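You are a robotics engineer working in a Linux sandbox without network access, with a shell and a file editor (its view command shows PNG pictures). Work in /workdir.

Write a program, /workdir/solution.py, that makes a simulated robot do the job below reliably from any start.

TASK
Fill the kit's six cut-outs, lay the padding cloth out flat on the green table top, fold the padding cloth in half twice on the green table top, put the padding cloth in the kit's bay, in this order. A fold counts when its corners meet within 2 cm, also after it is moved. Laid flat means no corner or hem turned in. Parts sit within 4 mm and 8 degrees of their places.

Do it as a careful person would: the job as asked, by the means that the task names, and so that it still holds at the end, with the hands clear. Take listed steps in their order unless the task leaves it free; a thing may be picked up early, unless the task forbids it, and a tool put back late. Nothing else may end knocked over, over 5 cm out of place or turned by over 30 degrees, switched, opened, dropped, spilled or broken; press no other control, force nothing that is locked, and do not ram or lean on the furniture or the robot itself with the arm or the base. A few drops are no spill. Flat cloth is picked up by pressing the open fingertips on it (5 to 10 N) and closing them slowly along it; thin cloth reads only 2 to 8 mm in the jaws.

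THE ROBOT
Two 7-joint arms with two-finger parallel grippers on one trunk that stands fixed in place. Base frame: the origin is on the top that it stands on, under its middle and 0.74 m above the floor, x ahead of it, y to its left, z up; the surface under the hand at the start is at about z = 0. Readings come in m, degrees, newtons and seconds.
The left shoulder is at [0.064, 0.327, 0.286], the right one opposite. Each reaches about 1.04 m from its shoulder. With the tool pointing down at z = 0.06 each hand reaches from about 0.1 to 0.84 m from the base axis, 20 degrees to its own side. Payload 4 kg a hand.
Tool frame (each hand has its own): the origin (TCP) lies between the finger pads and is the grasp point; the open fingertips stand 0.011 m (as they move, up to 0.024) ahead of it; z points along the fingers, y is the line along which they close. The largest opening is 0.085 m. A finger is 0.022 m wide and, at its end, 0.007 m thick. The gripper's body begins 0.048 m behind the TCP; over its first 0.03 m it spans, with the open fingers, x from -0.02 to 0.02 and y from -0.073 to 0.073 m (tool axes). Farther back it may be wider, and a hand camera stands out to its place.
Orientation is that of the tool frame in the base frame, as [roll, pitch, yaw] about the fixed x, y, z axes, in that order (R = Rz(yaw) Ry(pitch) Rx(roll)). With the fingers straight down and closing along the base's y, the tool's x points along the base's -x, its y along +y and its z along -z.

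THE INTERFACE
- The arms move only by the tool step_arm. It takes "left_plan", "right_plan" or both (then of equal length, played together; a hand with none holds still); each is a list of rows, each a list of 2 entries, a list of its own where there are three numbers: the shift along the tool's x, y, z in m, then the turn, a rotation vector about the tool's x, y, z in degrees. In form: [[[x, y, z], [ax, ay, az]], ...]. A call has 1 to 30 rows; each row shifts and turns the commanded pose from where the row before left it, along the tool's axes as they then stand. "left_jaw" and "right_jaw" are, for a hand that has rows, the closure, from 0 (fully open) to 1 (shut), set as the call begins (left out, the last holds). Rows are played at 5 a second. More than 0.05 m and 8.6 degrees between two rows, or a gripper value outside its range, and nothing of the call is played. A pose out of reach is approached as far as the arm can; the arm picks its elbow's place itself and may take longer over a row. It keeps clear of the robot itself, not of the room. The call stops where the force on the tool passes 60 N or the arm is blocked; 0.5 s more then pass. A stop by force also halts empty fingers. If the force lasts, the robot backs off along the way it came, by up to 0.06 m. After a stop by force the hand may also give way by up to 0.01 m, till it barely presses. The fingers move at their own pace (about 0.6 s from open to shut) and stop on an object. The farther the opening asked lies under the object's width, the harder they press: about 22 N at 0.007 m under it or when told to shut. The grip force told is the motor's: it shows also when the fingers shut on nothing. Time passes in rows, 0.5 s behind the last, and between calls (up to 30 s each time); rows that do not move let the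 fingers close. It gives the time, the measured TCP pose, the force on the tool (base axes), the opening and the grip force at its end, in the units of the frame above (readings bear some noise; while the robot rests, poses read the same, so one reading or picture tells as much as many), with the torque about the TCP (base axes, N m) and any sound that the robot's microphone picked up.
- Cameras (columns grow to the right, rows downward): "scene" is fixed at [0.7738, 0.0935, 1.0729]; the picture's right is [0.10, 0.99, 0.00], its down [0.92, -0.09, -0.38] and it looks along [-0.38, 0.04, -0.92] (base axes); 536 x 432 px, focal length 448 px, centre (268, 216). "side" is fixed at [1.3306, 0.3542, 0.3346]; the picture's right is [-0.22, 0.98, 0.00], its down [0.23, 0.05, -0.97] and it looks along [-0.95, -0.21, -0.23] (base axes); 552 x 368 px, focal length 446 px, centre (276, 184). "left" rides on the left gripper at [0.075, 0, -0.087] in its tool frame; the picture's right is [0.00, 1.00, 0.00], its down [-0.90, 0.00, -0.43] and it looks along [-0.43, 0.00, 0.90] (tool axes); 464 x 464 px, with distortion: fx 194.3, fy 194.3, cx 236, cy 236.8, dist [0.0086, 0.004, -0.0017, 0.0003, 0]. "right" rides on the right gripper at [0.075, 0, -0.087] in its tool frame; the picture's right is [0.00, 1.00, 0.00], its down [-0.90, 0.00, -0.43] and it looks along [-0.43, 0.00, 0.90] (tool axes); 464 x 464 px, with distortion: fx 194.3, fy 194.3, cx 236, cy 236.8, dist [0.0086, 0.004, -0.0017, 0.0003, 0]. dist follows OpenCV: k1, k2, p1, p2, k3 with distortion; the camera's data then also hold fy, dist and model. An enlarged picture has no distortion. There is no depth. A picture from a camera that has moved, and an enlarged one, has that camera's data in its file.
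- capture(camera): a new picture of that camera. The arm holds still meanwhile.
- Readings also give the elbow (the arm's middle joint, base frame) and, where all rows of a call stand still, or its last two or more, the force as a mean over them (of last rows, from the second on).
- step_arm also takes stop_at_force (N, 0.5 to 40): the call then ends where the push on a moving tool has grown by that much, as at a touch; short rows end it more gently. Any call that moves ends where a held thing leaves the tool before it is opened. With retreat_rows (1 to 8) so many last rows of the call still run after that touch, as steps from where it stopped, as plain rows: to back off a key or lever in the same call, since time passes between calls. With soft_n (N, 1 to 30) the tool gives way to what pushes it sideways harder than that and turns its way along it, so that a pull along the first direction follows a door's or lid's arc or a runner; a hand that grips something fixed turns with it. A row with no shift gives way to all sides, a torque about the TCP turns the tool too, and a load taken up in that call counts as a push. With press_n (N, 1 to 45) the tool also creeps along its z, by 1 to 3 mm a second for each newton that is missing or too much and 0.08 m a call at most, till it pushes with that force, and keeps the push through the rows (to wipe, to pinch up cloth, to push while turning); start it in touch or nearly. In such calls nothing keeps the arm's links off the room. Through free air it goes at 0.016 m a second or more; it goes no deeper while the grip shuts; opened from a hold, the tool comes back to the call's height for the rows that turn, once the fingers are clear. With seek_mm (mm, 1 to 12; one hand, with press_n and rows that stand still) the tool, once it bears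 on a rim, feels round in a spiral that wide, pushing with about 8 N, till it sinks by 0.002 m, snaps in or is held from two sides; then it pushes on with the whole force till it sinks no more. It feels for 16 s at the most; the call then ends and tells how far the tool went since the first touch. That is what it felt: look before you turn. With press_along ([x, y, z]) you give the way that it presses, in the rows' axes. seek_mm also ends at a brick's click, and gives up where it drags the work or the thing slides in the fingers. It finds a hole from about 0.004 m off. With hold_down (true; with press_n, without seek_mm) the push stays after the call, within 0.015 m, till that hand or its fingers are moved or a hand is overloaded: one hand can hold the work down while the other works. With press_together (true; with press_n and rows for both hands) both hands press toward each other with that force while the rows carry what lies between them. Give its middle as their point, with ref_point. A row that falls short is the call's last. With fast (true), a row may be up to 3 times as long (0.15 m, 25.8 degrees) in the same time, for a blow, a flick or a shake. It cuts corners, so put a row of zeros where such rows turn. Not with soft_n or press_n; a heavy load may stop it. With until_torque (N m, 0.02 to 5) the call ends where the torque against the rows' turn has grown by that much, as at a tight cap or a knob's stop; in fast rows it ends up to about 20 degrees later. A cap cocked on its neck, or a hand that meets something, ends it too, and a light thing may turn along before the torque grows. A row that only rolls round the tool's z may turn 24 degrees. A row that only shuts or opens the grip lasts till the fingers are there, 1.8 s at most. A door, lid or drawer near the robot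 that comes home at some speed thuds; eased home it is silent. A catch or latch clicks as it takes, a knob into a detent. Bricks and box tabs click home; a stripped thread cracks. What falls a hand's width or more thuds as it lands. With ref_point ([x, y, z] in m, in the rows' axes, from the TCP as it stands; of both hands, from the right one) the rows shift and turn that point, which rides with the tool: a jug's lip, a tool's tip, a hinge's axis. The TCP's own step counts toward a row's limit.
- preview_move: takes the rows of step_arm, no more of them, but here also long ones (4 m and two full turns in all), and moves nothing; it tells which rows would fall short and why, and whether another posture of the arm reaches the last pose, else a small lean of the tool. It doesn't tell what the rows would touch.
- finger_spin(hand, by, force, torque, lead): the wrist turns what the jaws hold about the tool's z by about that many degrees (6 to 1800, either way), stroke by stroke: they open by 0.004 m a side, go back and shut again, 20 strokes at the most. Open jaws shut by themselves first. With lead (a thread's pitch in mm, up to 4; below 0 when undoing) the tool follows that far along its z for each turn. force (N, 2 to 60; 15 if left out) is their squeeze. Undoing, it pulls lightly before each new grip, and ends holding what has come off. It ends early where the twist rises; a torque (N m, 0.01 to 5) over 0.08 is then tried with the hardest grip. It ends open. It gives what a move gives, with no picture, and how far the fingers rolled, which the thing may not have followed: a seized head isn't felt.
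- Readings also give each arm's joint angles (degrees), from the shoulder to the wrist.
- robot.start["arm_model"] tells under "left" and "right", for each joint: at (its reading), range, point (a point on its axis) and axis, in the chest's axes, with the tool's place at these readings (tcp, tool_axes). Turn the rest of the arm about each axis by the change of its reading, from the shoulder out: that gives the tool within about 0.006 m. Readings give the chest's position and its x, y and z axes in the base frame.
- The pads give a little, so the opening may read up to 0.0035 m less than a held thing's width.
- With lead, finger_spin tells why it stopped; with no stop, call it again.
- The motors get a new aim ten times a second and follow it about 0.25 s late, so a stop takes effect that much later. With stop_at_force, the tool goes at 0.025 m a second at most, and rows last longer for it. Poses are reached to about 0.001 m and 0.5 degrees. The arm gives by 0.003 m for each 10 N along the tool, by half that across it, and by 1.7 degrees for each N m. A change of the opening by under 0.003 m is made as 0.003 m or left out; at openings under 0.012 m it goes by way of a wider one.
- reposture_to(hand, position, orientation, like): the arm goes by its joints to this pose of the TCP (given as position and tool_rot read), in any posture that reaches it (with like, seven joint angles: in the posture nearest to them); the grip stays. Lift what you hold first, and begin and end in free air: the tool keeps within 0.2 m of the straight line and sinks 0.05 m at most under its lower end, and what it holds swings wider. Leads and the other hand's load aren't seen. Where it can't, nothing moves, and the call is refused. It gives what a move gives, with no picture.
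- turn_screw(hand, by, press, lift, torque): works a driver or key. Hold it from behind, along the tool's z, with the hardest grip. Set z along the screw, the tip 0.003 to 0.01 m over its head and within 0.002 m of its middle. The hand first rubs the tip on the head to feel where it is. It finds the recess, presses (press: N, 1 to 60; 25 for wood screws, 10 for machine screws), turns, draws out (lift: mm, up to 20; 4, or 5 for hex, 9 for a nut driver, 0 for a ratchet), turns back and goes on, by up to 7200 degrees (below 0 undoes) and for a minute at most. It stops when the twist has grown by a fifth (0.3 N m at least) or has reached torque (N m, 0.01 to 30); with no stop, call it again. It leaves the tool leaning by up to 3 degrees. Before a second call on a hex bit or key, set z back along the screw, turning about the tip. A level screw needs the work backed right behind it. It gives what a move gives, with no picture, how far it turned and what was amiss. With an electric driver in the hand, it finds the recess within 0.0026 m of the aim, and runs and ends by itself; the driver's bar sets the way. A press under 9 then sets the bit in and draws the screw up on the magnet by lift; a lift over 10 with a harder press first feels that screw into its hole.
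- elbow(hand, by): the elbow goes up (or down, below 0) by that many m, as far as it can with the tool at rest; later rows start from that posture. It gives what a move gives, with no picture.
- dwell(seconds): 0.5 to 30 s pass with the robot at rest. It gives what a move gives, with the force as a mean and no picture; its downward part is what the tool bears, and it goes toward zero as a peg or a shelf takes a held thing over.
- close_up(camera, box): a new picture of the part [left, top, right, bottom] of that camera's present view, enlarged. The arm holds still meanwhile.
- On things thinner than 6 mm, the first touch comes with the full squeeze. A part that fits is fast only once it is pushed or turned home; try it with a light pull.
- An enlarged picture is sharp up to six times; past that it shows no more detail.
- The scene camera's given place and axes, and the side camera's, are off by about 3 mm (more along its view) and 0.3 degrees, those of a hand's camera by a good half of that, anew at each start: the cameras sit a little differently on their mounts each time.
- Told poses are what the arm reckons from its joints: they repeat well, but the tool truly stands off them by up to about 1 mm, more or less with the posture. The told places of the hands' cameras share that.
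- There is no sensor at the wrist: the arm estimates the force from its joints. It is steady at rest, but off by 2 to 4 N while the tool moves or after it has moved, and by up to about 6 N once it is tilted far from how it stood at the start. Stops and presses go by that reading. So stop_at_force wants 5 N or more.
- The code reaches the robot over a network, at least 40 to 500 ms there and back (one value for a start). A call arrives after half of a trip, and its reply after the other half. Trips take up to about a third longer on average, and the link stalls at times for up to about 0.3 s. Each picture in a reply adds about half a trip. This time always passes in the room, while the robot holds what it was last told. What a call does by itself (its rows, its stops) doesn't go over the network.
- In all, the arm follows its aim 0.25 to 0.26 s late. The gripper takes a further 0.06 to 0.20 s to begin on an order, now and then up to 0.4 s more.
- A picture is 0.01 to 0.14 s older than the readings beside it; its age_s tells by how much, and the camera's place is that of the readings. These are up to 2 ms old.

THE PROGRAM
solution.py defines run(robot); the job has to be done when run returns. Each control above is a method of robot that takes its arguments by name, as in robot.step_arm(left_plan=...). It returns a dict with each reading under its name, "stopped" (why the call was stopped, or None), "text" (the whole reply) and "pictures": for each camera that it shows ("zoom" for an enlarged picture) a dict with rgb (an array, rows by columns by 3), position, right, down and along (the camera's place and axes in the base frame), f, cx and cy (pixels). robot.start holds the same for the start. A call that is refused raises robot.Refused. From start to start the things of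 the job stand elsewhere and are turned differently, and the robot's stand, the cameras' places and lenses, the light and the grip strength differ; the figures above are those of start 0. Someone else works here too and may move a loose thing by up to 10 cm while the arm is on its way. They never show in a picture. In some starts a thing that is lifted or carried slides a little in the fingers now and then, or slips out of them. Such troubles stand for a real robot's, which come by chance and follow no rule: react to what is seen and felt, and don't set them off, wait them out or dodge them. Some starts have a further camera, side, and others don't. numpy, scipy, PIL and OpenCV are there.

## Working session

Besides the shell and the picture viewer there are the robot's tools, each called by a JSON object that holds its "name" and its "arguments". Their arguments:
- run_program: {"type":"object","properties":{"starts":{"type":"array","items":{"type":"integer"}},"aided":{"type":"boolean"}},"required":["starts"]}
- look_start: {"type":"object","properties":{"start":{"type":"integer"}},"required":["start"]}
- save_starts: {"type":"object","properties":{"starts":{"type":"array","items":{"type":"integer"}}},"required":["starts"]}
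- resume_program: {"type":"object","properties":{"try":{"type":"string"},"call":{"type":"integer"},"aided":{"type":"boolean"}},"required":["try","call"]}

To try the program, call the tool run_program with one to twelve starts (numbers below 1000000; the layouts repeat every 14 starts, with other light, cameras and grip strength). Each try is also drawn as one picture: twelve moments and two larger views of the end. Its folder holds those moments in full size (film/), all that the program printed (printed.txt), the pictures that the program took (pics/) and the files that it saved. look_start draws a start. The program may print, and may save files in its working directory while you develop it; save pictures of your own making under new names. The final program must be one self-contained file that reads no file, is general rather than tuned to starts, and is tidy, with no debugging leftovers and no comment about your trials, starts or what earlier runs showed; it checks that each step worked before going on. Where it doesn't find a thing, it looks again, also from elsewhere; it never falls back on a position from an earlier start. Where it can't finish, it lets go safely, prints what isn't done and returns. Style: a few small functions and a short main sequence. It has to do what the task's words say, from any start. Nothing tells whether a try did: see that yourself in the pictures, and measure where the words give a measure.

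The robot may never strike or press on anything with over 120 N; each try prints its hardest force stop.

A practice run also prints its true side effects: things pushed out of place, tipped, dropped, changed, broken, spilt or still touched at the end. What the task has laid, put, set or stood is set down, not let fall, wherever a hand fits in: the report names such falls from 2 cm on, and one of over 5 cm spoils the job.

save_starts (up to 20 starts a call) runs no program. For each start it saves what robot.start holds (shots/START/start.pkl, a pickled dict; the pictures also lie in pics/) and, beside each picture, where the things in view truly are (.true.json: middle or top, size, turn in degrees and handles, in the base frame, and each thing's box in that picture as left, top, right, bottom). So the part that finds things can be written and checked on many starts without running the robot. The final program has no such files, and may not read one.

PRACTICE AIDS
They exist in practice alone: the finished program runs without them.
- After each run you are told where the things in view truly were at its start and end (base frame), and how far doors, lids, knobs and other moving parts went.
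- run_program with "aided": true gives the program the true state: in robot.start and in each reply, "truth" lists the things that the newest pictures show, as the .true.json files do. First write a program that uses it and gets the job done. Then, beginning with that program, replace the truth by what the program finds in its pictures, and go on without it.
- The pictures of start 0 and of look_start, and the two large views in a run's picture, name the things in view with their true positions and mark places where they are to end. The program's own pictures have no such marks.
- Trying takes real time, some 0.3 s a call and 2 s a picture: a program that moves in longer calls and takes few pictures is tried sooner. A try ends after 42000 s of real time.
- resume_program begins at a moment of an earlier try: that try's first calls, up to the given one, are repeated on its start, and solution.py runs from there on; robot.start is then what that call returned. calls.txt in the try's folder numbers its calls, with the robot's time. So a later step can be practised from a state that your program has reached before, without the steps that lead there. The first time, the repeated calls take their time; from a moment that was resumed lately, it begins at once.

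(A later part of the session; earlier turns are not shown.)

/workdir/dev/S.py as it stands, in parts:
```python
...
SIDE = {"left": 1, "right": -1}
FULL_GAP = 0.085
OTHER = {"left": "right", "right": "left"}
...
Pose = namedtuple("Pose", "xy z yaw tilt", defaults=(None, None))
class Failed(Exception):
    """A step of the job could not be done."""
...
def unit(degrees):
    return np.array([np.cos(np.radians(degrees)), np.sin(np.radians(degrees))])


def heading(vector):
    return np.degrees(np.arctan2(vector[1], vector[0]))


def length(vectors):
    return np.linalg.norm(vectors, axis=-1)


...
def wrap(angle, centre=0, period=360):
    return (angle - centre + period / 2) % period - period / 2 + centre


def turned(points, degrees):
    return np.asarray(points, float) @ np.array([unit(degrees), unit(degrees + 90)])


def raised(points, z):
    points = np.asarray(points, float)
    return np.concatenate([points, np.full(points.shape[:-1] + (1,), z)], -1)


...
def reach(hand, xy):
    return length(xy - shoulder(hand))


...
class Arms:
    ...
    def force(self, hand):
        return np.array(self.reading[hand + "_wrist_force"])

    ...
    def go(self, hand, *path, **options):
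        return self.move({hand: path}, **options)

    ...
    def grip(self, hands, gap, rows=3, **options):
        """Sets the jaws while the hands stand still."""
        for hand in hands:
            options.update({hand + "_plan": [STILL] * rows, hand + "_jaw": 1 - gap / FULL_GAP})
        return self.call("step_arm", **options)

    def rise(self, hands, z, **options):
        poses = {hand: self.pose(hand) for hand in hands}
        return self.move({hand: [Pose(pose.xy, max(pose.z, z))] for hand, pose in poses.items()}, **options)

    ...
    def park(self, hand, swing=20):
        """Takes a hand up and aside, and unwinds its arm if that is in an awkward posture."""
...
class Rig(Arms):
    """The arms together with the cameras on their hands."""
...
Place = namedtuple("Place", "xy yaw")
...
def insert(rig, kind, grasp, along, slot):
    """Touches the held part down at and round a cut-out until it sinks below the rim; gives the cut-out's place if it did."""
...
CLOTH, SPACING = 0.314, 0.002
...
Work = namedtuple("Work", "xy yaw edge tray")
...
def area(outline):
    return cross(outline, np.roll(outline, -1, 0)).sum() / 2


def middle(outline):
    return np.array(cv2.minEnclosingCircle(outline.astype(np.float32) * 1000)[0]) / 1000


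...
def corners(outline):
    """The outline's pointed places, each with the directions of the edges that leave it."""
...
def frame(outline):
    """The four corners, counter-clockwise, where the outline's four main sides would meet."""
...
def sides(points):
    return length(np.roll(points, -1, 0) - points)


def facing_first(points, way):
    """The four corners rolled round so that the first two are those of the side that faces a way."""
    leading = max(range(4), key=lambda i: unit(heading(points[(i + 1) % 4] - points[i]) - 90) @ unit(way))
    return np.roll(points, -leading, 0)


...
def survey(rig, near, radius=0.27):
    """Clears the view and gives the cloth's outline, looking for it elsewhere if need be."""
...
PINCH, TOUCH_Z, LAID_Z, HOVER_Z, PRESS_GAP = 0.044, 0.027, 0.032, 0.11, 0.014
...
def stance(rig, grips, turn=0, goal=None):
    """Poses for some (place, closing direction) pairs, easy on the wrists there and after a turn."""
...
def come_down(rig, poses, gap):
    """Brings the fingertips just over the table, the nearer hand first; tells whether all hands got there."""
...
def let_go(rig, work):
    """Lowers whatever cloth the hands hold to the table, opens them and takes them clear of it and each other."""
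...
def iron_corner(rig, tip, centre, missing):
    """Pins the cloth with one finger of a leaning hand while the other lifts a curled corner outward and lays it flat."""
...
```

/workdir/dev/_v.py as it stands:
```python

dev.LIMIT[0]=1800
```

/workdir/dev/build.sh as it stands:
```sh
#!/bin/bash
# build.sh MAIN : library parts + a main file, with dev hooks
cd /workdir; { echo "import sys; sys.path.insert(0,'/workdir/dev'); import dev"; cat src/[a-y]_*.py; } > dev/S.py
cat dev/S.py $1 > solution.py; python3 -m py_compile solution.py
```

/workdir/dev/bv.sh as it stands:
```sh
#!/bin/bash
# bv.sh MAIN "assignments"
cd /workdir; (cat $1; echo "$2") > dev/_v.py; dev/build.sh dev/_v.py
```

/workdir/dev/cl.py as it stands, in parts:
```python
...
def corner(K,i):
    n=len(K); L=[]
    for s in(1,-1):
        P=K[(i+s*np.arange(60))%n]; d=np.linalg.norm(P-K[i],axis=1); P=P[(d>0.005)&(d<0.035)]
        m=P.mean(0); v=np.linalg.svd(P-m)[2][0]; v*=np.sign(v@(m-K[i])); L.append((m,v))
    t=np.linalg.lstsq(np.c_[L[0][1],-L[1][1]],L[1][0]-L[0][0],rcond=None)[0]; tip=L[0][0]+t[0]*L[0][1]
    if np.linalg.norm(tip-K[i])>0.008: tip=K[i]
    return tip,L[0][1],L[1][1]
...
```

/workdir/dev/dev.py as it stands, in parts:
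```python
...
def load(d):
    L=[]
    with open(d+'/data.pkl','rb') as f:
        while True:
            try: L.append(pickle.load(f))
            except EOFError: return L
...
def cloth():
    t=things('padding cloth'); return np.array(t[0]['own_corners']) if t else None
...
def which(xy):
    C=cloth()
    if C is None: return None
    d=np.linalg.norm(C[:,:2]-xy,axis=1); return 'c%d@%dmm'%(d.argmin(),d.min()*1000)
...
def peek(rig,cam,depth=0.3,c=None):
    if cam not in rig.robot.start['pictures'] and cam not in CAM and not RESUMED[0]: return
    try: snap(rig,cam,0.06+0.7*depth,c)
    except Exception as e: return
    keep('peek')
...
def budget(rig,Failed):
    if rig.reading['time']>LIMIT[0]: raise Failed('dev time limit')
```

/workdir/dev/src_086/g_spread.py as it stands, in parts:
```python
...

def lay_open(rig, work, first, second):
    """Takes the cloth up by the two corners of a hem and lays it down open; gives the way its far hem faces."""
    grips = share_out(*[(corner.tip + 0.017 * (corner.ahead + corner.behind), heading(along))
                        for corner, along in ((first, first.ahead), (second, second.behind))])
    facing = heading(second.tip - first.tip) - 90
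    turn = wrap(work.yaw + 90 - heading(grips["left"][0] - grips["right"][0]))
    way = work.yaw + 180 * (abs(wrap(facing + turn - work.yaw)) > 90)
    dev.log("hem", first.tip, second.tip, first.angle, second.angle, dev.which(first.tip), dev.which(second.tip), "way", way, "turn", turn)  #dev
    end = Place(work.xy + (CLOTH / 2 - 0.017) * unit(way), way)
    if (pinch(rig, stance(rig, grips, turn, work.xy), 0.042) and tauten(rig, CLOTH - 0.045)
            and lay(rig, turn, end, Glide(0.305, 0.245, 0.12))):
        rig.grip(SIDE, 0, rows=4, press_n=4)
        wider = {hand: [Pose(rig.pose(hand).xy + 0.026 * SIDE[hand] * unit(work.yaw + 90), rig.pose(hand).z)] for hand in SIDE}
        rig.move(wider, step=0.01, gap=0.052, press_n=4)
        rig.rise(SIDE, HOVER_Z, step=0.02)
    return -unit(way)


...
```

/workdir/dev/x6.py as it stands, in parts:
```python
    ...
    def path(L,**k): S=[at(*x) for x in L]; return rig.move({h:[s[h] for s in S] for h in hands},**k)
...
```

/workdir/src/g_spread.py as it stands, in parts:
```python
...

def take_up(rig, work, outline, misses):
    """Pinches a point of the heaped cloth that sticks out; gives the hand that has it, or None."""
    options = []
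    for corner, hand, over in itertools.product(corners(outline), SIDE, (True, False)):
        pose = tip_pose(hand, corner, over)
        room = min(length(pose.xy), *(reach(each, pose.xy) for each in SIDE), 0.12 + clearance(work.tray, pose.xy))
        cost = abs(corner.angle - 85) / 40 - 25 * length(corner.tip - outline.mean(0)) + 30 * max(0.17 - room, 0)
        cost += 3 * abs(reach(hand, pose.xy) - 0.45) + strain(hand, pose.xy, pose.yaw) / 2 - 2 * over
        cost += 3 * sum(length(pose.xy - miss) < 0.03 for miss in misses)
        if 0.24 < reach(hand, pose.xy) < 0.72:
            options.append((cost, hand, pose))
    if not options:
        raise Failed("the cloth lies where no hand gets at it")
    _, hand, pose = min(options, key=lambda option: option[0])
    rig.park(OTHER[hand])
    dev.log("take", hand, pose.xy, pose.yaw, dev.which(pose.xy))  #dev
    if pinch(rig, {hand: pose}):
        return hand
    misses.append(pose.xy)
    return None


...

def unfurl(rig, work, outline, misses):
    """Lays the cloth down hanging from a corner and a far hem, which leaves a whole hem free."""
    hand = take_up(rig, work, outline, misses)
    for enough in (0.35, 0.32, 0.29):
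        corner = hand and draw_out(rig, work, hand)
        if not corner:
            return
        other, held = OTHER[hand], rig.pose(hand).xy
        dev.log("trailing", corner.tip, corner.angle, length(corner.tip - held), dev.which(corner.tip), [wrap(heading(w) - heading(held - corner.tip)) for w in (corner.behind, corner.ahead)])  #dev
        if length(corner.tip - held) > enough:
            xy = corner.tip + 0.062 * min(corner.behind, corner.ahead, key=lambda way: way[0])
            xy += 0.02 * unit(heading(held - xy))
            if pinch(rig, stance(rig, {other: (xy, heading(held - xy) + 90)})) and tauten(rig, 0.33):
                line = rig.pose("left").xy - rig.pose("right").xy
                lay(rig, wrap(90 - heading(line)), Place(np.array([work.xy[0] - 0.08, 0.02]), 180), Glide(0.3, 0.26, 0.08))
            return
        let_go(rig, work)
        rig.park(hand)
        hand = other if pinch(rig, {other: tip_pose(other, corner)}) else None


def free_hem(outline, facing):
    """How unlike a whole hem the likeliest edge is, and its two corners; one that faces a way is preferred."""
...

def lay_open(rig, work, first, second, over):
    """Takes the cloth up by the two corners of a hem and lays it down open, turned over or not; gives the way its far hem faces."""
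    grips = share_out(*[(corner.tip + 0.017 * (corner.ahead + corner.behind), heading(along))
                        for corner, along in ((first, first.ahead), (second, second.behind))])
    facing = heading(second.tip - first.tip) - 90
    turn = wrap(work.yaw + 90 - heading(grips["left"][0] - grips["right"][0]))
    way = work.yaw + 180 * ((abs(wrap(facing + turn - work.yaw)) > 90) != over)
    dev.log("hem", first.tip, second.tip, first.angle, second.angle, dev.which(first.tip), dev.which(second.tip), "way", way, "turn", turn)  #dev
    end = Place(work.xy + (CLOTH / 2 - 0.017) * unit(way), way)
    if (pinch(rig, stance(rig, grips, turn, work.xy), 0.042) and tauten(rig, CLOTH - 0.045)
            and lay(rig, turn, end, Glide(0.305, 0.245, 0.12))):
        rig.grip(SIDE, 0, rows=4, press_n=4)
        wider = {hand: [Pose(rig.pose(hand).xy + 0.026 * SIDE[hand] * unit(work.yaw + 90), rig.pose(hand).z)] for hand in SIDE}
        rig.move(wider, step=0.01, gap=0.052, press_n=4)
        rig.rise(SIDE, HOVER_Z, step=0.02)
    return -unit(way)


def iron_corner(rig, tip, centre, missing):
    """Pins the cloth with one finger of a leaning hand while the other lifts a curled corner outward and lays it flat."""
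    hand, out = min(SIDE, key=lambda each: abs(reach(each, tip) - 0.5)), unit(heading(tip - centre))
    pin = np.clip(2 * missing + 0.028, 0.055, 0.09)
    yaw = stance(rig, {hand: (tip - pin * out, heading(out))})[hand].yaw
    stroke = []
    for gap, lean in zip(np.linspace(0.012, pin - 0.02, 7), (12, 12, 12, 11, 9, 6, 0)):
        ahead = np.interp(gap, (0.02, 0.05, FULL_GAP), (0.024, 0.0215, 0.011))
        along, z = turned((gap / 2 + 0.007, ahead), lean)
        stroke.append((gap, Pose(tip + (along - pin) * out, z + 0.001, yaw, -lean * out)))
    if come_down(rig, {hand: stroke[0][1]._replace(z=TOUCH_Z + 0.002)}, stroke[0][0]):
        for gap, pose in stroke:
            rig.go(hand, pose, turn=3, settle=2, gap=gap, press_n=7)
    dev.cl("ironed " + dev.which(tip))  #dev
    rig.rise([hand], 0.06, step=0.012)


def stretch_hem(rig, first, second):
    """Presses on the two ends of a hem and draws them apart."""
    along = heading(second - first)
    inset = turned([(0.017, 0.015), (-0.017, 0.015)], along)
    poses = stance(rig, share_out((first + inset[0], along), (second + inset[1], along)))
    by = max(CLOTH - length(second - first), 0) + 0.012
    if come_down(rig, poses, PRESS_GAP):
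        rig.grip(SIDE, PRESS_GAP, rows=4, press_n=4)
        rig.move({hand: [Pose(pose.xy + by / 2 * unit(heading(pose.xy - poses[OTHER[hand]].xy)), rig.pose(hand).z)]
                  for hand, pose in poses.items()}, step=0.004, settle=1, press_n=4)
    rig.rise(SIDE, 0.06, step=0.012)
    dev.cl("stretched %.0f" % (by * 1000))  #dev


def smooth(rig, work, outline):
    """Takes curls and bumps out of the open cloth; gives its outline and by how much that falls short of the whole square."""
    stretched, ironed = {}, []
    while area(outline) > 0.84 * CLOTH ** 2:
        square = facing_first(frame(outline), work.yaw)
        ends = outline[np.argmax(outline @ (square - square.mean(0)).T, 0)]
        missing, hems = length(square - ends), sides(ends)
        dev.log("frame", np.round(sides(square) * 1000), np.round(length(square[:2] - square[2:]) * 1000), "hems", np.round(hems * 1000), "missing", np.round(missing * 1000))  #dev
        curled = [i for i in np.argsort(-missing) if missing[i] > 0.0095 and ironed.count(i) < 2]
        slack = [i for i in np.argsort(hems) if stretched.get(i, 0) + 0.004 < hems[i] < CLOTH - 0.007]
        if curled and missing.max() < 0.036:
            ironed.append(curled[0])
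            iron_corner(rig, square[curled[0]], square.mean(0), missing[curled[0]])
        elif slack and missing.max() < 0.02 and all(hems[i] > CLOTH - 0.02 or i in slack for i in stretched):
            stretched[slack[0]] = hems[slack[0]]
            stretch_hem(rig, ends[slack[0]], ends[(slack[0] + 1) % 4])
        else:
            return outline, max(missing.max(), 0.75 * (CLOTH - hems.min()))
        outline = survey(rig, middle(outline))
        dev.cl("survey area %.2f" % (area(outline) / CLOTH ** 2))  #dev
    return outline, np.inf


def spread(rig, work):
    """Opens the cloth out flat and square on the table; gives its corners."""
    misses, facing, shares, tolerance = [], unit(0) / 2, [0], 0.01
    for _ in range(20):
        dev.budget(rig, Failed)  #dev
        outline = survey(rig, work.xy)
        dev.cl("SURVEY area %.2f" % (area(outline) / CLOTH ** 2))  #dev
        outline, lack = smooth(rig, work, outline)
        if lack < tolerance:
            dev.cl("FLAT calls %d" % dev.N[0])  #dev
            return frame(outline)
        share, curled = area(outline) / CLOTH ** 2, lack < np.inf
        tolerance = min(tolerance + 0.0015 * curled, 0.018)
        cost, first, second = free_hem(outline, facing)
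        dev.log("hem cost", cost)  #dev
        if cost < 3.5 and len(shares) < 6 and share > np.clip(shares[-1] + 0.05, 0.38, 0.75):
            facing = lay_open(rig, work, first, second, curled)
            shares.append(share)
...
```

View /workdir/dev/m1.png

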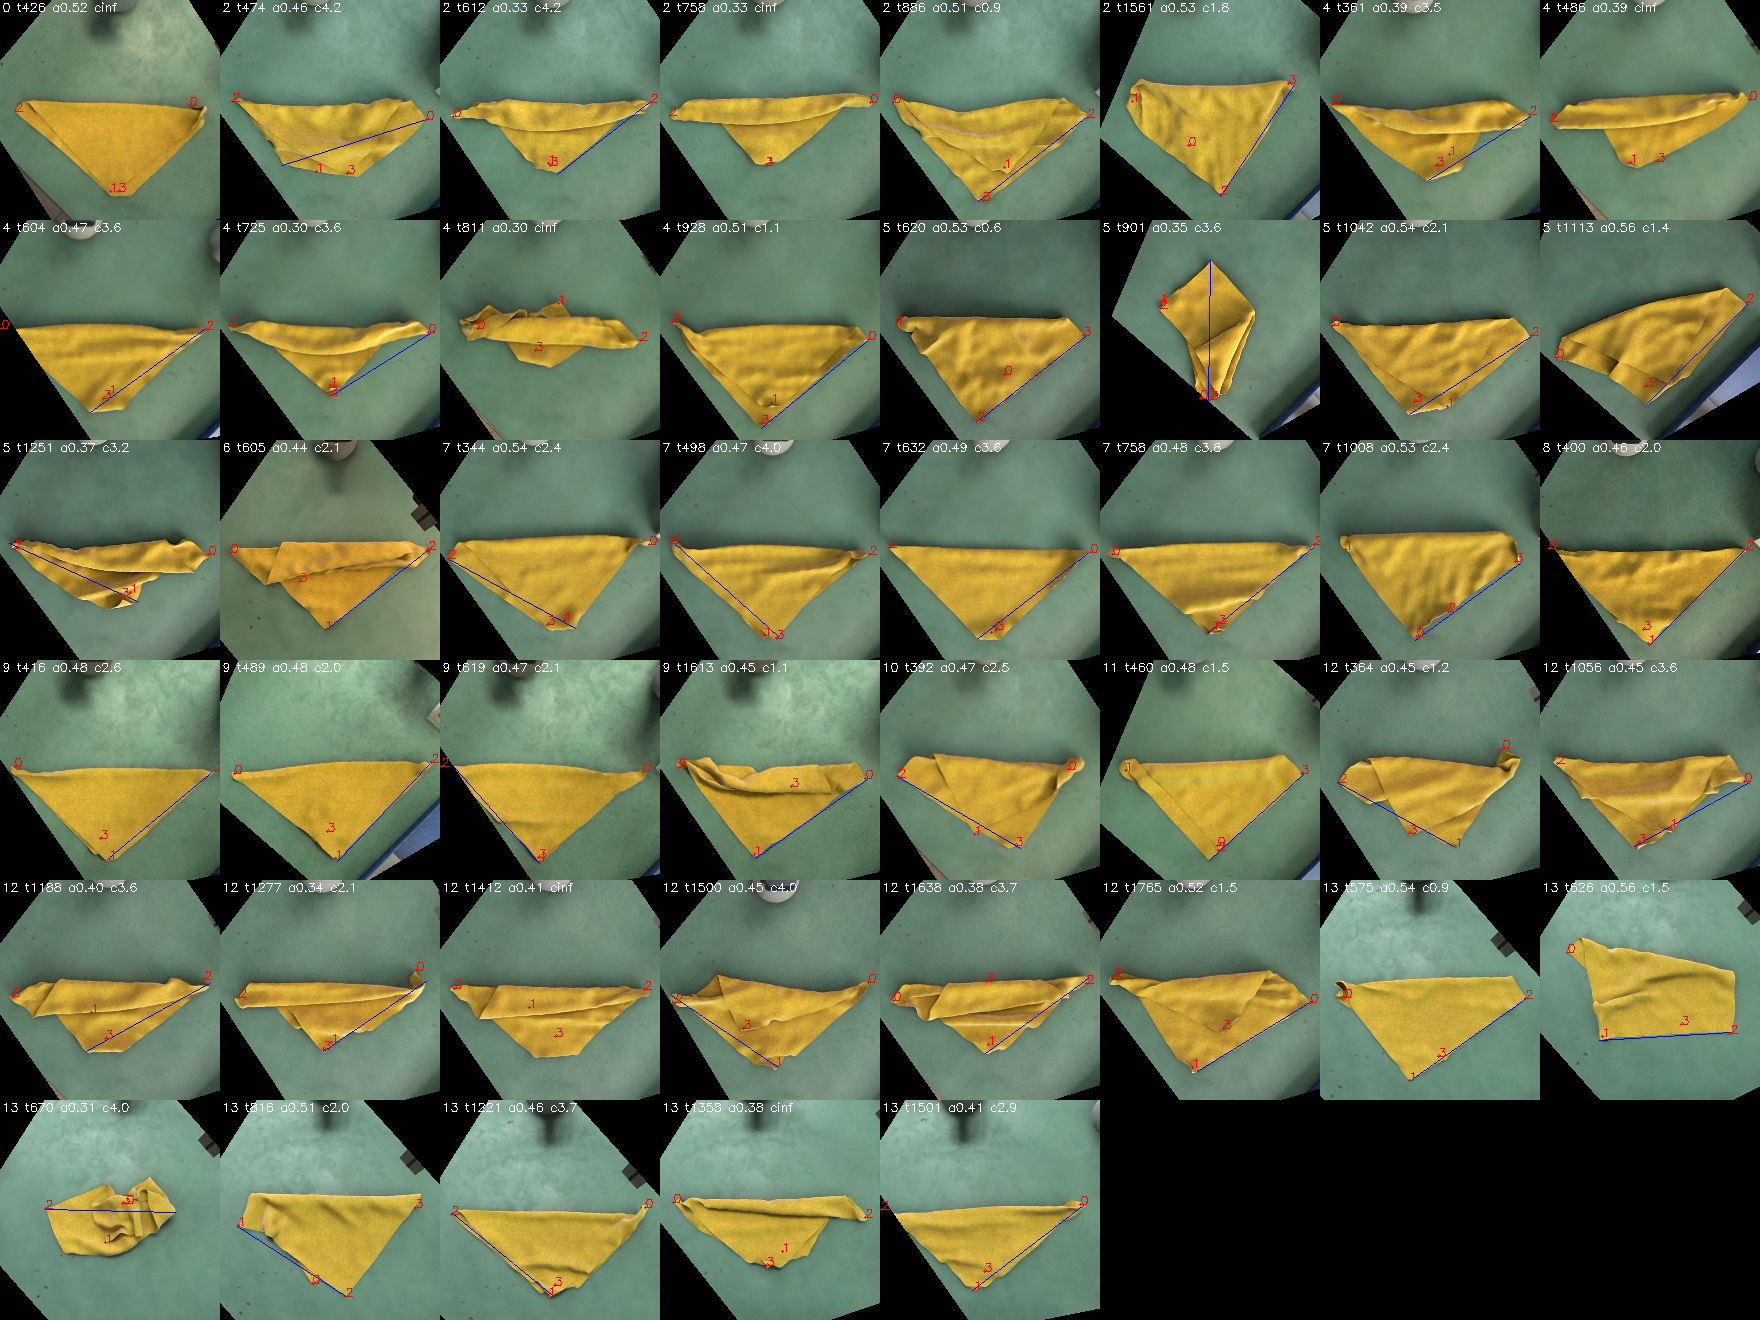

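```bash
cd /workdir && cat > dev/t20.py <<'E'
# corner states at SURVEYs of open cloth with call numbers
import sys,glob; sys.path.insert(0,'/workdir/dev')
from S import *
for a in sys.argv[2:]:
  for d in sorted(glob.glob('/workdir/runs/'+a),key=lambda d:int(d.split('start')[-1])):
    calls=[l.split() for l in open(d+'/calls.txt') if l[0].isdigit()]
    times={int(l.split()[0]) for l in open(d+'/log.txt') if 'SURVEY' in l or sys.argv[1]=='all' and 'survey area' in l}
    out=[]
    for r in dev.load(d):
        if r['tag']!='cloth' or r['outline'] is None or round(r['reading']['time']) not in times or area(r['outline'])<0.9*CLOTH**2: continue
        o=r['outline']; F=frame(o); T=o[np.argmax(o@(F-F.mean(0)).T,0)]
        C=np.array([t for t in r['truth'] if t['name']=='padding cloth'][0]['own_corners']); idx=[length(F-c[:2]).argmin() for c in C]
        n=[c[0] for c in calls if abs(float(c[1])-r['reading']['time'])<0.06]
        out.append('t%d#%s '%(r['reading']['time'],n[-1] if n else '?')+' '.join('e%d/m%d/z%d'%(1000*length(F[i]-c[:2]),1000*length(F[i]-T[i]),1000*c[2]) for i,c in zip(idx,C)))
    print(d.split('/')[-1],'\n   '+'\n   '.join(out[:int(sys.argv[1])] if sys.argv[1]!='all' else out))
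E
python3 dev/t20.py 1 '093_*' | paste - - ; python3 - <<'E'
import glob,re
for d in sorted(glob.glob('/workdir/runs/093_*')+glob.glob('/workdir/runs/086_*')):
    L=open(d+'/log.txt').read().splitlines(); out=[]; prev=None; g=None; hem=False
    for l in L:
        if 'SURVEY' in l:
            a=float(l.split()[4])
            if hem and prev<0.6: out.append('%.2f%s>%.2f'%(prev,g,a))
            prev=a; hem=False; g=None
        if re.search(r'hem \[',l): hem=True; ang=l.split(']')[2].split()[:2]
        if hem and 'pinched [' in l: g=(g or [])+[round(float(x)*1000,1) for x in re.findall(r'\[(?:left|right) ([-0-9.e]+) ',l)]
    if out: print(d[-11:],' '.join(out).replace(', ',','))
E
```

```text
093_start0 	   t651#295 e3/m3/z6 e10/m12/z1 e4/m4/z10 e30/m21/z1
093_start2 	   t958#459 e7/m7/z8 e16/m8/z16 e1/m5/z12 e10/m12/z5
093_start4 	   t995#541 e9/m7/z1 e37/m26/z1 e1/m0/z10 e16/m6/z24
093_start5 	   t697#327 e9/m6/z20 e1/m2/z1 e2/m2/z13 e4/m0/z14
093_start6 	   t719#387 e5/m0/z1 e14/m9/z22 e6/m3/z9 e11/m11/z1
093_start7 	   t1073#555 e10/m8/z3 e36/m25/z1 e2/m1/z11 e27/m7/z18
093_start8 	   t547#265 e5/m3/z14 e16/m6/z3 e4/m4/z6 e30/m23/z1
093_start9 	   t1674#827 e7/m8/z1 e13/m8/z15 e5/m6/z1 e34/m27/z18
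093_start10 	   t462#273 e33/m19/z1 e7/m6/z1 e8/m10/z3 e10/m5/z1
093_start11 	   t1254#568 e9/m4/z1 e14/m9/z14 e5/m4/z6 e21/m15/z1
093_start12 	   t425#230 e4/m2/z11 e19/m5/z1 e7/m8/z3 e7/m7/z1
093_start13 	   t884#420 e3/m1/z1 e13/m16/z3 e10/m8/z1 e30/m24/z12
/086_start0 0.55[3.2,6.0]>0.97 0.55[5.2,5.2]>0.96
/086_start1 0.49[1.5,2.9]>0.72
086_start13 0.45[2.4,2.8]>0.59 0.59[1.6,3.2]>0.75
/086_start2 0.50[4.0,4.0]>0.97 0.59[1.5,6.0]>0.99
/086_start3 0.59[6.5,6.5]>0.98
/086_start5 0.53[8.2,8.8]>0.95 0.55[5.4,5.4]>0.97
/086_start7 0.43[0.0,2.3,8.1]>0.95
/086_start9 0.49[2.5,6.5]>0.80
/093_start0 0.59[10.8,3.2]>0.96
093_start10 0.47[0.0,2.5,5.3]>0.93
093_start11 0.48[2.3,2.3]>0.85
093_start12 0.45[2.4,3.3]>0.98
093_start13 0.54[6.0,2.4]>0.56 0.51[3.2,2.4]>0.97 0.41[3.6,6.0]>0.94
/093_start2 0.51[6.7,4.5]>0.95 0.53[6.7,2.5]>0.84
/093_start4 0.51[2.0,6.4]>0.96
/093_start5 0.53[6.5,5.4]>0.97 0.54[2.4,2.0]>0.56
/093_start6 0.44[2.4,2.4]>0.73
/093_start7 0.54[0.0,2.3,3.2]>0.63 0.53[6.8,6.4]>0.99
/093_start8 0.46[2.4,6.4]>0.82
/093_start9 0.48[7.6,7.6]>0.48 0.47[6.8,8.7]>0.85 0.45[2.5,2.5]>0.97
```

```bash
cd /workdir && cat > dev/x29.py <<'E'
def state(rig,tag):
    o=survey(rig,WORK.xy); F=frame(o); T=o[np.argmax(o@(F-F.mean(0)).T,0)]; C=dev.cloth(); idx=[length(F-c[:2]).argmin() for c in C]
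    dev.cl(tag); dev.log('   e',[round(1000*length(F[i]-c[:2])) for i,c in zip(idx,C)],'m',[round(1000*length(F[i]-T[i])) for i in idx],'z',[round(1000*c[2]) for c in C])
    return F[idx],length(F-T)[idx]
def unroll(rig,tip,centre,m,back=True,Z=(0.018,0.008,0.006,0.005,0.004,0.003)):
    out=unit(heading(tip-centre)); hand=min(SIDE,key=lambda h:abs(reach(h,tip)-0.5)); rig.park(OTHER[hand])
    pose=stance(rig,{hand:(tip-(m+0.012)*out,heading(out))})[hand]._replace(z=0.024+Z[0])
    come_down(rig,{hand:pose},0.0); G=[]
    def note(d):
        c=min(dev.cloth(),key=lambda c:length(c[:2]-tip)); G.append((round(d*1000),'f',round(rig.force(hand)[2]),'tip',round(1000*(tip-c[:2])@out),round(1000*c[2])))
    for d,z in zip(np.linspace(0,2*m,len(Z)),Z):
        rig.go(hand,pose._replace(xy=pose.xy-d*out,z=0.024+z),step=0.004,settle=1); note(d); dev.peek(rig,'side',0.0,raised(tip-0.04*out,0.01))
    rig.grip([hand],0,rows=3,press_n=5); note(d); dev.cl('in')
    if back:
        rig.go(hand,pose._replace(xy=pose.xy+0.005*out,z=rig.pose(hand).z),step=0.008,press_n=3); note(0); dev.cl('back')
    dev.peek(rig,'side',0.0,raised(tip-0.04*out,0.01))
    dev.log(G); rig.rise([hand],0.07,step=0.012)
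tray=Place(np.array([0.594,0.311]),45); edge=Place(np.array([0.4843,-0.1228]),135); WORK=Work(np.array([0.3461,0.079]),45,edge,tray)
def run(robot):
    rig=Rig(robot); dev.RESUMED[0]=True; dev.YAW[0]=45
    F,M=state(rig,'start')
    for op,k,*a in SEQ:
        dev.log(op,k,a)
        if op=='I': rig.park('left'); iron_corner(rig,F[k],F.mean(0),M[k])
        else: unroll(rig,F[k],F.mean(0),M[k],*a)
        F,M=state(rig,'after')
E
dev/bv.sh dev/x29.py "SEQ=[('U',3),('I',3),('U',3)]"; grep "t=\|SURVEY area 0.9" runs/093_start{8,10,0,4}/log.txt | cut -c1-130 | awk -F: '!s[$1]++'
```

```text
runs/093_start8/log.txt:  548   # SURVEY area 0.94 (453 -324 14) (464 -37 3) (175 11 6) (168 -281 1) open 0.94 top 0.016 sides [28
runs/093_start10/log.txt:  462   # SURVEY area 0.93 (178 -47 1) (148 -327 1) (454 -342 3) (442 -54 1) open 0.93 top 0.02 sides [28
runs/093_start0/log.txt:  652   # SURVEY area 0.96 (153 -344 6) (458 -338 1) (466 -43 10) (182 -56 1) open 0.94 top 0.016 sides [3
runs/093_start4/log.txt:  996   # SURVEY area 0.96 (465 -49 1) (175 -62 1) (144 -345 10) (441 -337 24) open 0.94 top 0.024 sides [
```

{"name": "resume_program", "arguments": {"try": "093_start8", "call": 265, "aided": true}}

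```text
start 8: the program ran to its end; ended at 678 s after 76 calls; force stops 0; side effects: none; picture: runs/094_start8/film.png
truly, at the start (base frame, m): lashing coil middle [0.463, 0.028, 0.013], turned 35.0 degrees; small cam buckle middle [0.4, 0.174, 0.01], turned -170.0 degrees; edge guard middle [0.5, 0.13, 0.018], turned -56.0 degrees; lashing coil middle [0.373, 0.075, 0.013], turned 145.0 degrees; small cam buckle middle [0.381, -0.042, 0.01], turned 111.0 degrees; edge guard middle [0.583, 0.091, 0.018], turned -56.0 degrees; padding cloth middle [0.136, -0.145, 0.019], its own corners [[0.139, -0.246, 0.006], [0.188, -0.146, 0.001], [0.203, -0.087, 0.012], [0.084, -0.097, 0.001]], 20% lying open; green table top top [0.276, 0.163, 0.0], turned 45.0 degrees; kit's bay top [0.54, 0.365, 0.004], turned 45.0 degrees; leaflet middle [0.317, 0.495, 0.133], turned 45.0 degrees; kit tray middle [0.594, 0.311, 0.012], turned 45.0 degrees
truly, at the end (base frame, m): lashing coil middle [0.647, 0.166, 0.029], turned 36.0 degrees; small cam buckle middle [0.651, 0.264, 0.026], turned 45.0 degrees; edge guard middle [0.698, 0.312, 0.034], turned 45.0 degrees; lashing coil middle [0.598, 0.213, 0.029], turned 85.0 degrees; small cam buckle middle [0.698, 0.216, 0.026], turned 45.0 degrees; edge guard middle [0.746, 0.264, 0.034], turned 45.0 degrees; padding cloth middle [0.333, 0.045, 0.002], its own corners [[0.55, 0.026, 0.012], [0.349, 0.257, 0.001], [0.112, 0.068, 0.006], [0.308, -0.165, 0.001]], 98% lying open; green table top top [0.276, 0.163, 0.0], turned 45.0 degrees; kit's bay top [0.54, 0.365, 0.004], turned 45.0 degrees
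```

```bash
cd /workdir && cat runs/094*/log.txt | cut -c1-190; python3 dev/vw.py 7 260 peek 094_start8
```

```text
  559   # start (453 -324 14) (464 -37 3) (175 11 6) (168 -281 1) open 0.94 top 0.016 sides [288 293 291 289] diag [435 384]
  559    e [5 17 4 30] m [4 8 3 23] z [14 3 6 1]
  559 U 3 []
  581   # in (453 -324 14) (464 -37 3) (175 11 6) (199 -261 1) open 0.9 top 0.018 sides [288 293 273 262] diag [435 347]
  583   # back (442 -344 11) (460 -40 1) (161 -2 6) (160 -293 1) open 0.97 top 0.013 sides [305 302 291 287] diag [443 392]
  583 [[0 f -1 tip 29 1] [9 f 0 tip 31 1] [19 f -2 tip 41 1] [28 f -2 tip 48 1] [37 f 1 tip 58 1] [47 f -1 tip 66 1] [47 f 6 tip 66 1] [0 f 2 tip 16 1]]
  598   # after (443 -344 12) (460 -41 1) (161 -2 6) (160 -291 1) open 0.97 top 0.015 sides [303 302 289 288] diag [443 391]
  598    e [3 12 1 37] m [3 10 1 31] z [12 1 6 1]
  598 I 3 []
  624   # ironed c3@17mm (414 -363 12) (434 -57 1) (132 -27 5) (119 -327 1) open 0.98 top 0.012 sides [308 304 300 298] diag [440 415]
  638   # after (415 -363 12) (433 -58 1) (131 -28 6) (122 -322 1) open 0.98 top 0.012 sides [305 304 294 296] diag [440 407]
  638    e [4 11 3 21] m [1 8 1 17] z [12 1 6 1]
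  638 U 3 []
  660   # in (415 -363 12) (433 -58 1) (131 -28 6) (124 -310 1) open 0.95 top 0.018 sides [305 304 283 296] diag [440 399]
  661   # back (407 -371 12) (429 -65 1) (127 -31 6) (101 -334 1) open 0.98 top 0.013 sides [306 303 305 308] diag [440 424]
  661 [[0 f -1 tip 21 1] [7 f -1 tip 21 1] [14 f -2 tip 27 1] [20 f -1 tip 27 1] [27 f 0 tip 27 1] [34 f -1 tip 29 1] [34 f 6 tip 29 1] [0 f 3 tip -4 1]]
  677   # after (407 -371 12) (429 -65 1) (127 -31 6) (101 -334 1) open 0.98 top 0.012 sides [306 303 305 308] diag [440 424]
  677    e [3 10 5 9] m [1 10 2 11] z [12 1 6 1]
```

View /workdir/dev/m1.png

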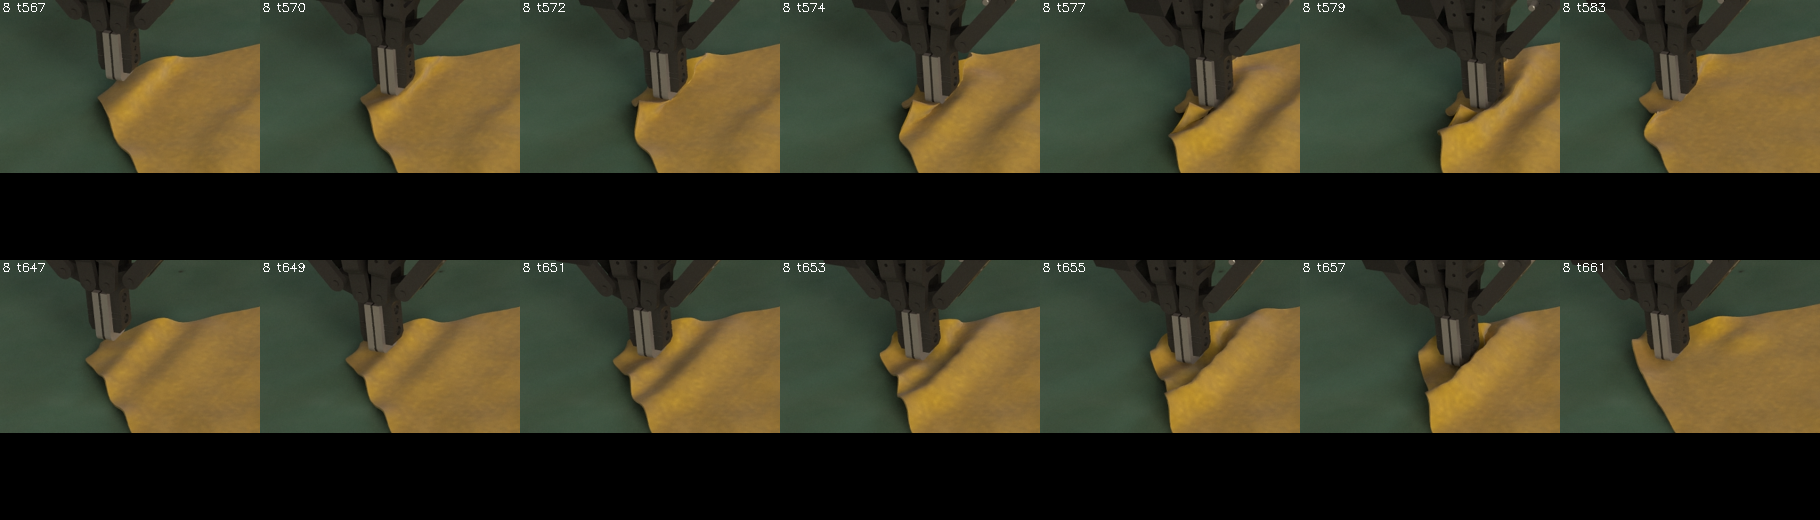

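```bash
cd /workdir && python3 - <<'E'
s=open('src/g_spread.py').read()
s=s.replace('''def lay_open(rig, work, first, second, over):
    """Takes the cloth up by the two corners of a hem and lays it down open, turned over or not; gives the way its far hem faces."""''','''def lay_open(rig, work, first, second):
    """Takes the cloth up by the two corners of a hem and lays it down open; gives the way its far hem faces."""''')
s=s.replace("way = work.yaw + 180 * ((abs(wrap(facing + turn - work.yaw)) > 90) != over)","way = work.yaw + 180 * (abs(wrap(facing + turn - work.yaw)) > 90)")
a=s.index('def iron_corner'); b=s.index('def stretch_hem')
s=s[:a]+'''def iron_corner(rig, hand, yaw, tip, out, missing):
    """Pins the cloth with one finger of a leaning hand while the other lifts a turned-over corner outward and lays it flat."""
    pin, stroke = np.clip(2 * missing + 0.028, 0.055, 0.09), []
    for gap, lean in zip(np.linspace(0.012, pin - 0.02, 7), (12, 12, 12, 11, 9, 6, 0)):
        ahead = np.interp(gap, (0.02, 0.05, FULL_GAP), (0.024, 0.0215, 0.011))
        along, z = turned((gap / 2 + 0.007, ahead), lean)
        stroke.append((gap, Pose(tip + (along - pin) * out, z + 0.001, yaw, -lean * out)))
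    if come_down(rig, {hand: stroke[0][1]._replace(z=TOUCH_Z + 0.002)}, stroke[0][0]):
        for gap, pose in stroke:
            rig.go(hand, pose, turn=3, settle=2, gap=gap, press_n=7)


def unroll_corner(rig, hand, yaw, tip, out, missing):
    """Rolls a turned-under corner out against the table with the fingertips, and draws it back to its place."""
    start = Pose(tip - (missing + 0.012) * out, TOUCH_Z + 0.015, yaw)
    if come_down(rig, {hand: start}, 0):
        rig.go(hand, *[Pose(start.xy - share * missing * out, TOUCH_Z + z) for share, z in ((0.4, 0.005), (2, 0))], step=0.003)
        rig.grip([hand], 0, press_n=5)
        rig.go(hand, Pose(start.xy, rig.pose(hand).z), step=0.008, press_n=3)


def mend_corner(rig, stroke, tip, centre, missing):
    """Works on a curled corner with the hand that reaches it best."""
    hand, out = min(SIDE, key=lambda each: abs(reach(each, tip) - 0.5)), heading(tip - centre)
    rig.park(OTHER[hand])
    stroke(rig, hand, stance(rig, {hand: (tip, out)})[hand].yaw, tip, unit(out), missing)
    dev.cl(stroke.__name__ + " " + str(dev.which(tip)))  #dev
    rig.rise([hand], 0.06, step=0.012)


'''+s[b:]
a=s.index('def smooth')
s=s[:a]+'''def smooth(rig, work, outline):
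    """Takes curls and bumps out of the open cloth; gives its outline and by how much that falls short of the whole square."""
    stretched, strokes = {}, np.zeros(4, int)
    while area(outline) > 0.84 * CLOTH ** 2:
        square = facing_first(frame(outline), work.yaw)
        ends = outline[np.argmax(outline @ (square - square.mean(0)).T, 0)]
        missing, hems = length(square - ends), sides(ends)
        dev.log("frame", np.round(sides(square) * 1000), np.round(length(square[:2] - square[2:]) * 1000), "hems", np.round(hems * 1000), "missing", np.round(missing * 1000))  #dev
        curled = [i for i in np.argsort(-missing) if strokes[i] < 5 and missing[i] > (0.0125 if strokes[i] else 0.0095)]
        slack = [i for i in np.argsort(hems) if stretched.get(i, 0) + 0.004 < hems[i] < CLOTH - 0.007]
        if curled and missing.max() < 0.036 and length(square.mean(0) - work.xy) < 0.06:
            worst = curled[0]
            mend_corner(rig, (iron_corner, unroll_corner)[strokes[worst] % 2], square[worst], square.mean(0), missing[worst])
            strokes[worst] += 1
        elif slack and missing.max() < 0.02 and all(hems[i] > CLOTH - 0.02 or i in slack for i in stretched):
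            stretched[slack[0]] = hems[slack[0]]
            stretch_hem(rig, ends[slack[0]], ends[(slack[0] + 1) % 4])
        else:
            return outline, max(missing.max(), 0.8 * (CLOTH - hems.min()))
        outline = survey(rig, middle(outline))
        dev.cl("survey area %.2f" % (area(outline) / CLOTH ** 2))  #dev
    return outline, np.inf


def spread(rig, work):
    """Opens the cloth out flat and square on the table; gives its corners."""
    misses, facing, shares, tolerance, unfurled = [], unit(0) / 2, [0], 0.0115, False
    for _ in range(24):
        dev.budget(rig, Failed)  #dev
        outline = survey(rig, work.xy)
        dev.cl("SURVEY area %.2f" % (area(outline) / CLOTH ** 2))  #dev
        outline, lack = smooth(rig, work, outline)
        if lack < tolerance:
            dev.cl("FLAT calls %d" % dev.N[0])  #dev
            return frame(outline)
        tolerance = min(tolerance + 0.002 * (lack < np.inf), 0.018)
        share = area(outline) / CLOTH ** 2
        cost, first, second = free_hem(outline, facing)
        dev.log("hem cost", cost)  #dev
        if cost < 4.3 and len(shares) < 6 and share > np.clip(shares[-1] + 0.05, 0.38, 0.75):
            facing, unfurled = lay_open(rig, work, first, second), False
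            shares.append(share)
        else:
            unfurl(rig, work, take_up(rig, work, outline, misses, across=unfurled and share > 0.28))
            facing, shares, unfurled = unit(0) / 2, [0], True
        let_go(rig, work)
    raise Failed("the cloth could not be laid out flat")
'''
s=s.replace('''def take_up(rig, work, outline, misses):
    """Pinches a point of the heaped cloth that sticks out; gives the hand that has it, or None."""''','''def take_up(rig, work, outline, misses, across):
    """Pinches a point that sticks out of the cloth, along its length or across it; gives the hand that has it, or None."""''')
s=s.replace("- 25 * length(corner.tip - outline.mean(0)) + 30","+ (10 if across else -25) * length(corner.tip - outline.mean(0))\n        cost += 30")
s=s.replace('''def unfurl(rig, work, outline, misses):
    """Lays the cloth down hanging from a corner and a far hem, which leaves a whole hem free."""
    hand = take_up(rig, work, outline, misses)
''','''def unfurl(rig, work, hand):
    """Lays the cloth that a hand holds down hanging from a corner and a far hem, which leaves a whole hem free."""
''')
open('src/g_spread.py','w').write(s)
E
sed -n 10,28p src/g_spread.py; sed -n '/fold at/,$p' runs/093_start5/log.txt | sed -n '12,34p' | cut -c1-200; sed -n '/fold at/,$p' runs/086_start9/log.txt | sed -n '12,30p' | cut -c1-200
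```

```text
def take_up(rig, work, outline, misses, across):
    """Pinches a point that sticks out of the cloth, along its length or across it; gives the hand that has it, or None."""
    options = []
    for corner, hand, over in itertools.product(corners(outline), SIDE, (True, False)):
        pose = tip_pose(hand, corner, over)
        room = min(length(pose.xy), *(reach(each, pose.xy) for each in SIDE), 0.12 + clearance(work.tray, pose.xy))
        cost = abs(corner.angle - 85) / 40 + (10 if across else -25) * length(corner.tip - outline.mean(0))
        cost += 30 * max(0.17 - room, 0)
        cost += 3 * abs(reach(hand, pose.xy) - 0.45) + strain(hand, pose.xy, pose.yaw) / 2 - 2 * over
        cost += 3 * sum(length(pose.xy - miss) < 0.03 for miss in misses)
        if 0.24 < reach(hand, pose.xy) < 0.72:
            options.append((cost, hand, pose))
    if not options:
        raise Failed("the cloth lies where no hand gets at it")
    _, hand, pose = min(options, key=lambda option: option[0])
    rig.park(OTHER[hand])
    dev.log("take", hand, pose.xy, pose.yaw, dev.which(pose.xy))  #dev
    if pinch(rig, {hand: pose}):
  802 fold at [0.3472 0.089 ] 91.33 -46.33 [n [-157. -159.  156.  157.] e [-71. -76. -76. -75.]] [271.3 271.3] calls 374
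  821   pressed [[left 0.0235 7 [-0.2283 10.8976]]]
  831   pinched [[left 0.0024 23.5 0.0265 [0.3474 0.1552] 271.1]]
  835   pressed [[right 0.0239 8.8 [-0.2939 -0.2088]]]
  846   pinched [[right 0.0024 23.6 0.0273 [0.3482 0.0224] 271.8]]
  848   # pinched (163 -132 1) (161 -139 3) (350 -332 11) (361 -334 1) open 0.45 top 0.052 sides [7 270 15 283] diag [273 280]
  854   gaps [0.002 0.0024]
  854   # hang (361 -390 1) (178 -440 38) (182 -460 35) (361 -486 -30) open 0.12 top 0.193 sides [193 20 192 100] diag [194 201]
  863   # laid (373 -414 8) (165 -327 1) (172 -337 9) (391 -398 10) open 0.34 top 0.033 sides [225 15 227 24] diag [215 237]
  867   # released (373 -414 8) (164 -328 1) (173 -338 9) (391 -400 10) open 0.36 top 0.033 sides [226 15 227 23] diag [214 238]
  891 RESULT fold2 max 238
  891   # folded (373 -414 8) (164 -328 1) (173 -338 9) (391 -400 10) open 0.36 top 0.033 sides [226 15 227 23] diag [214 238]
  891 CHECK excess [ -1.  -8. 127.  86.] astray 19 missing [1 8 1 47] calls 418
  902   # SURVEY area 0.35 (373 -414 8) (164 -328 1) (173 -338 9) (391 -400 10) open 0.36 top 0.033 sides [226 15 227 23] diag [214 238]
  902 hem cost 3.638
  902 take left [ 0.2856 -0.0065] 0.1042 c1@126mm
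  913   pressed [[left 0.0231 8.5 [-0.501   0.2983]]]
  922   pinched [[left 0.0027 23.9 0.026 [ 0.2868 -0.0054] 0.2987]]
  922   # pinched (375 -407 9) (161 -315 1) (162 -317 8) (391 -392 10) open 0.33 top 0.033 sides [234 8 241 22] diag [231 243]
  929   gap 0.0024
  929   # hang (86 -402 115) (66 -398 308) (67 -408 326) (163 -370 135) open 0.13 top 0.426 sides [194 21 217 87] diag [212 201]
  936   # drawn (233 -165 5) (407 -74 28) (436 -87 26) (332 -180 1) open 0.36 top 0.032 sides [198 32 141 101] diag [219 133]
  940 trailing [0.2794 0.0468] 88.78 0.2666 c0@1mm [70.4 -18.39]
  796 fold at [0.3495 0.0967] 91.97 -46.97 [n [-163. -150.  165.  153.] e [-71. -76. -68. -77.]] [272 272] calls 406
  814   pressed [[left 0.0239 8.6 [-0.2764 10.7969]]]
  824   pinched [[left 0.0029 43.7 0.0272 [0.3477 0.1621] 271.9]]
  827   pressed [[right 0.0244 7.6 [-0.1999 -0.0077]]]
  837   pinched [[right 0.0025 43.2 0.0276 [0.3524 0.0282] 272.3]]
  838   # pinched (165 -124 1) (172 -135 5) (368 -324 6) (362 -324 2) open 0.44 top 0.052 sides [13 272 7 280] diag [284 268]
  845   gaps [0.0029 0.0025]
  845   # hang (252 -460 -5) (182 -452 46) (182 -465 36) (260 -474 -8) open 0.09 top 0.195 sides [87 17 89 17] diag [81 97]
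  853   # laid (264 -390 5) (173 -319 1) (175 -342 3) (256 -390 9) open 0.27 top 0.026 sides [115 24 94 9] diag [100 110]
  856   # released (263 -389 5) (173 -319 1) (176 -343 3) (256 -390 10) open 0.3 top 0.028 sides [114 24 93 9] diag [98 110]
  877 RESULT fold2 max 114
  877   # folded (263 -389 5) (173 -319 1) (176 -343 3) (256 -390 10) open 0.3 top 0.028 sides [114 24 93 9] diag [98 110]
  877 CHECK excess [-0. -4. 40. 51.] astray 29 missing [2 1 2 44] calls 448
  889   # SURVEY area 0.29 (263 -389 5) (173 -319 1) (176 -343 3) (256 -390 10) open 0.3 top 0.028 sides [114 24 93 9] diag [98 110]
  889 hem cost inf
  889 take left [ 0.4451 -0.0726] 115.5 c0@22mm
  897   pressed [[left 0.0243 7.9 [-0.2194  0.2277]]]
  904   pinched [[left 0.0025 43.6 0.0268 [ 0.4442 -0.0724] 115.5]]
  904   # pinched (258 -381 13) (175 -325 1) (178 -354 2) (262 -389 15) open 0.27 top 0.029 sides [102 29 92 9] diag [85 109]
```

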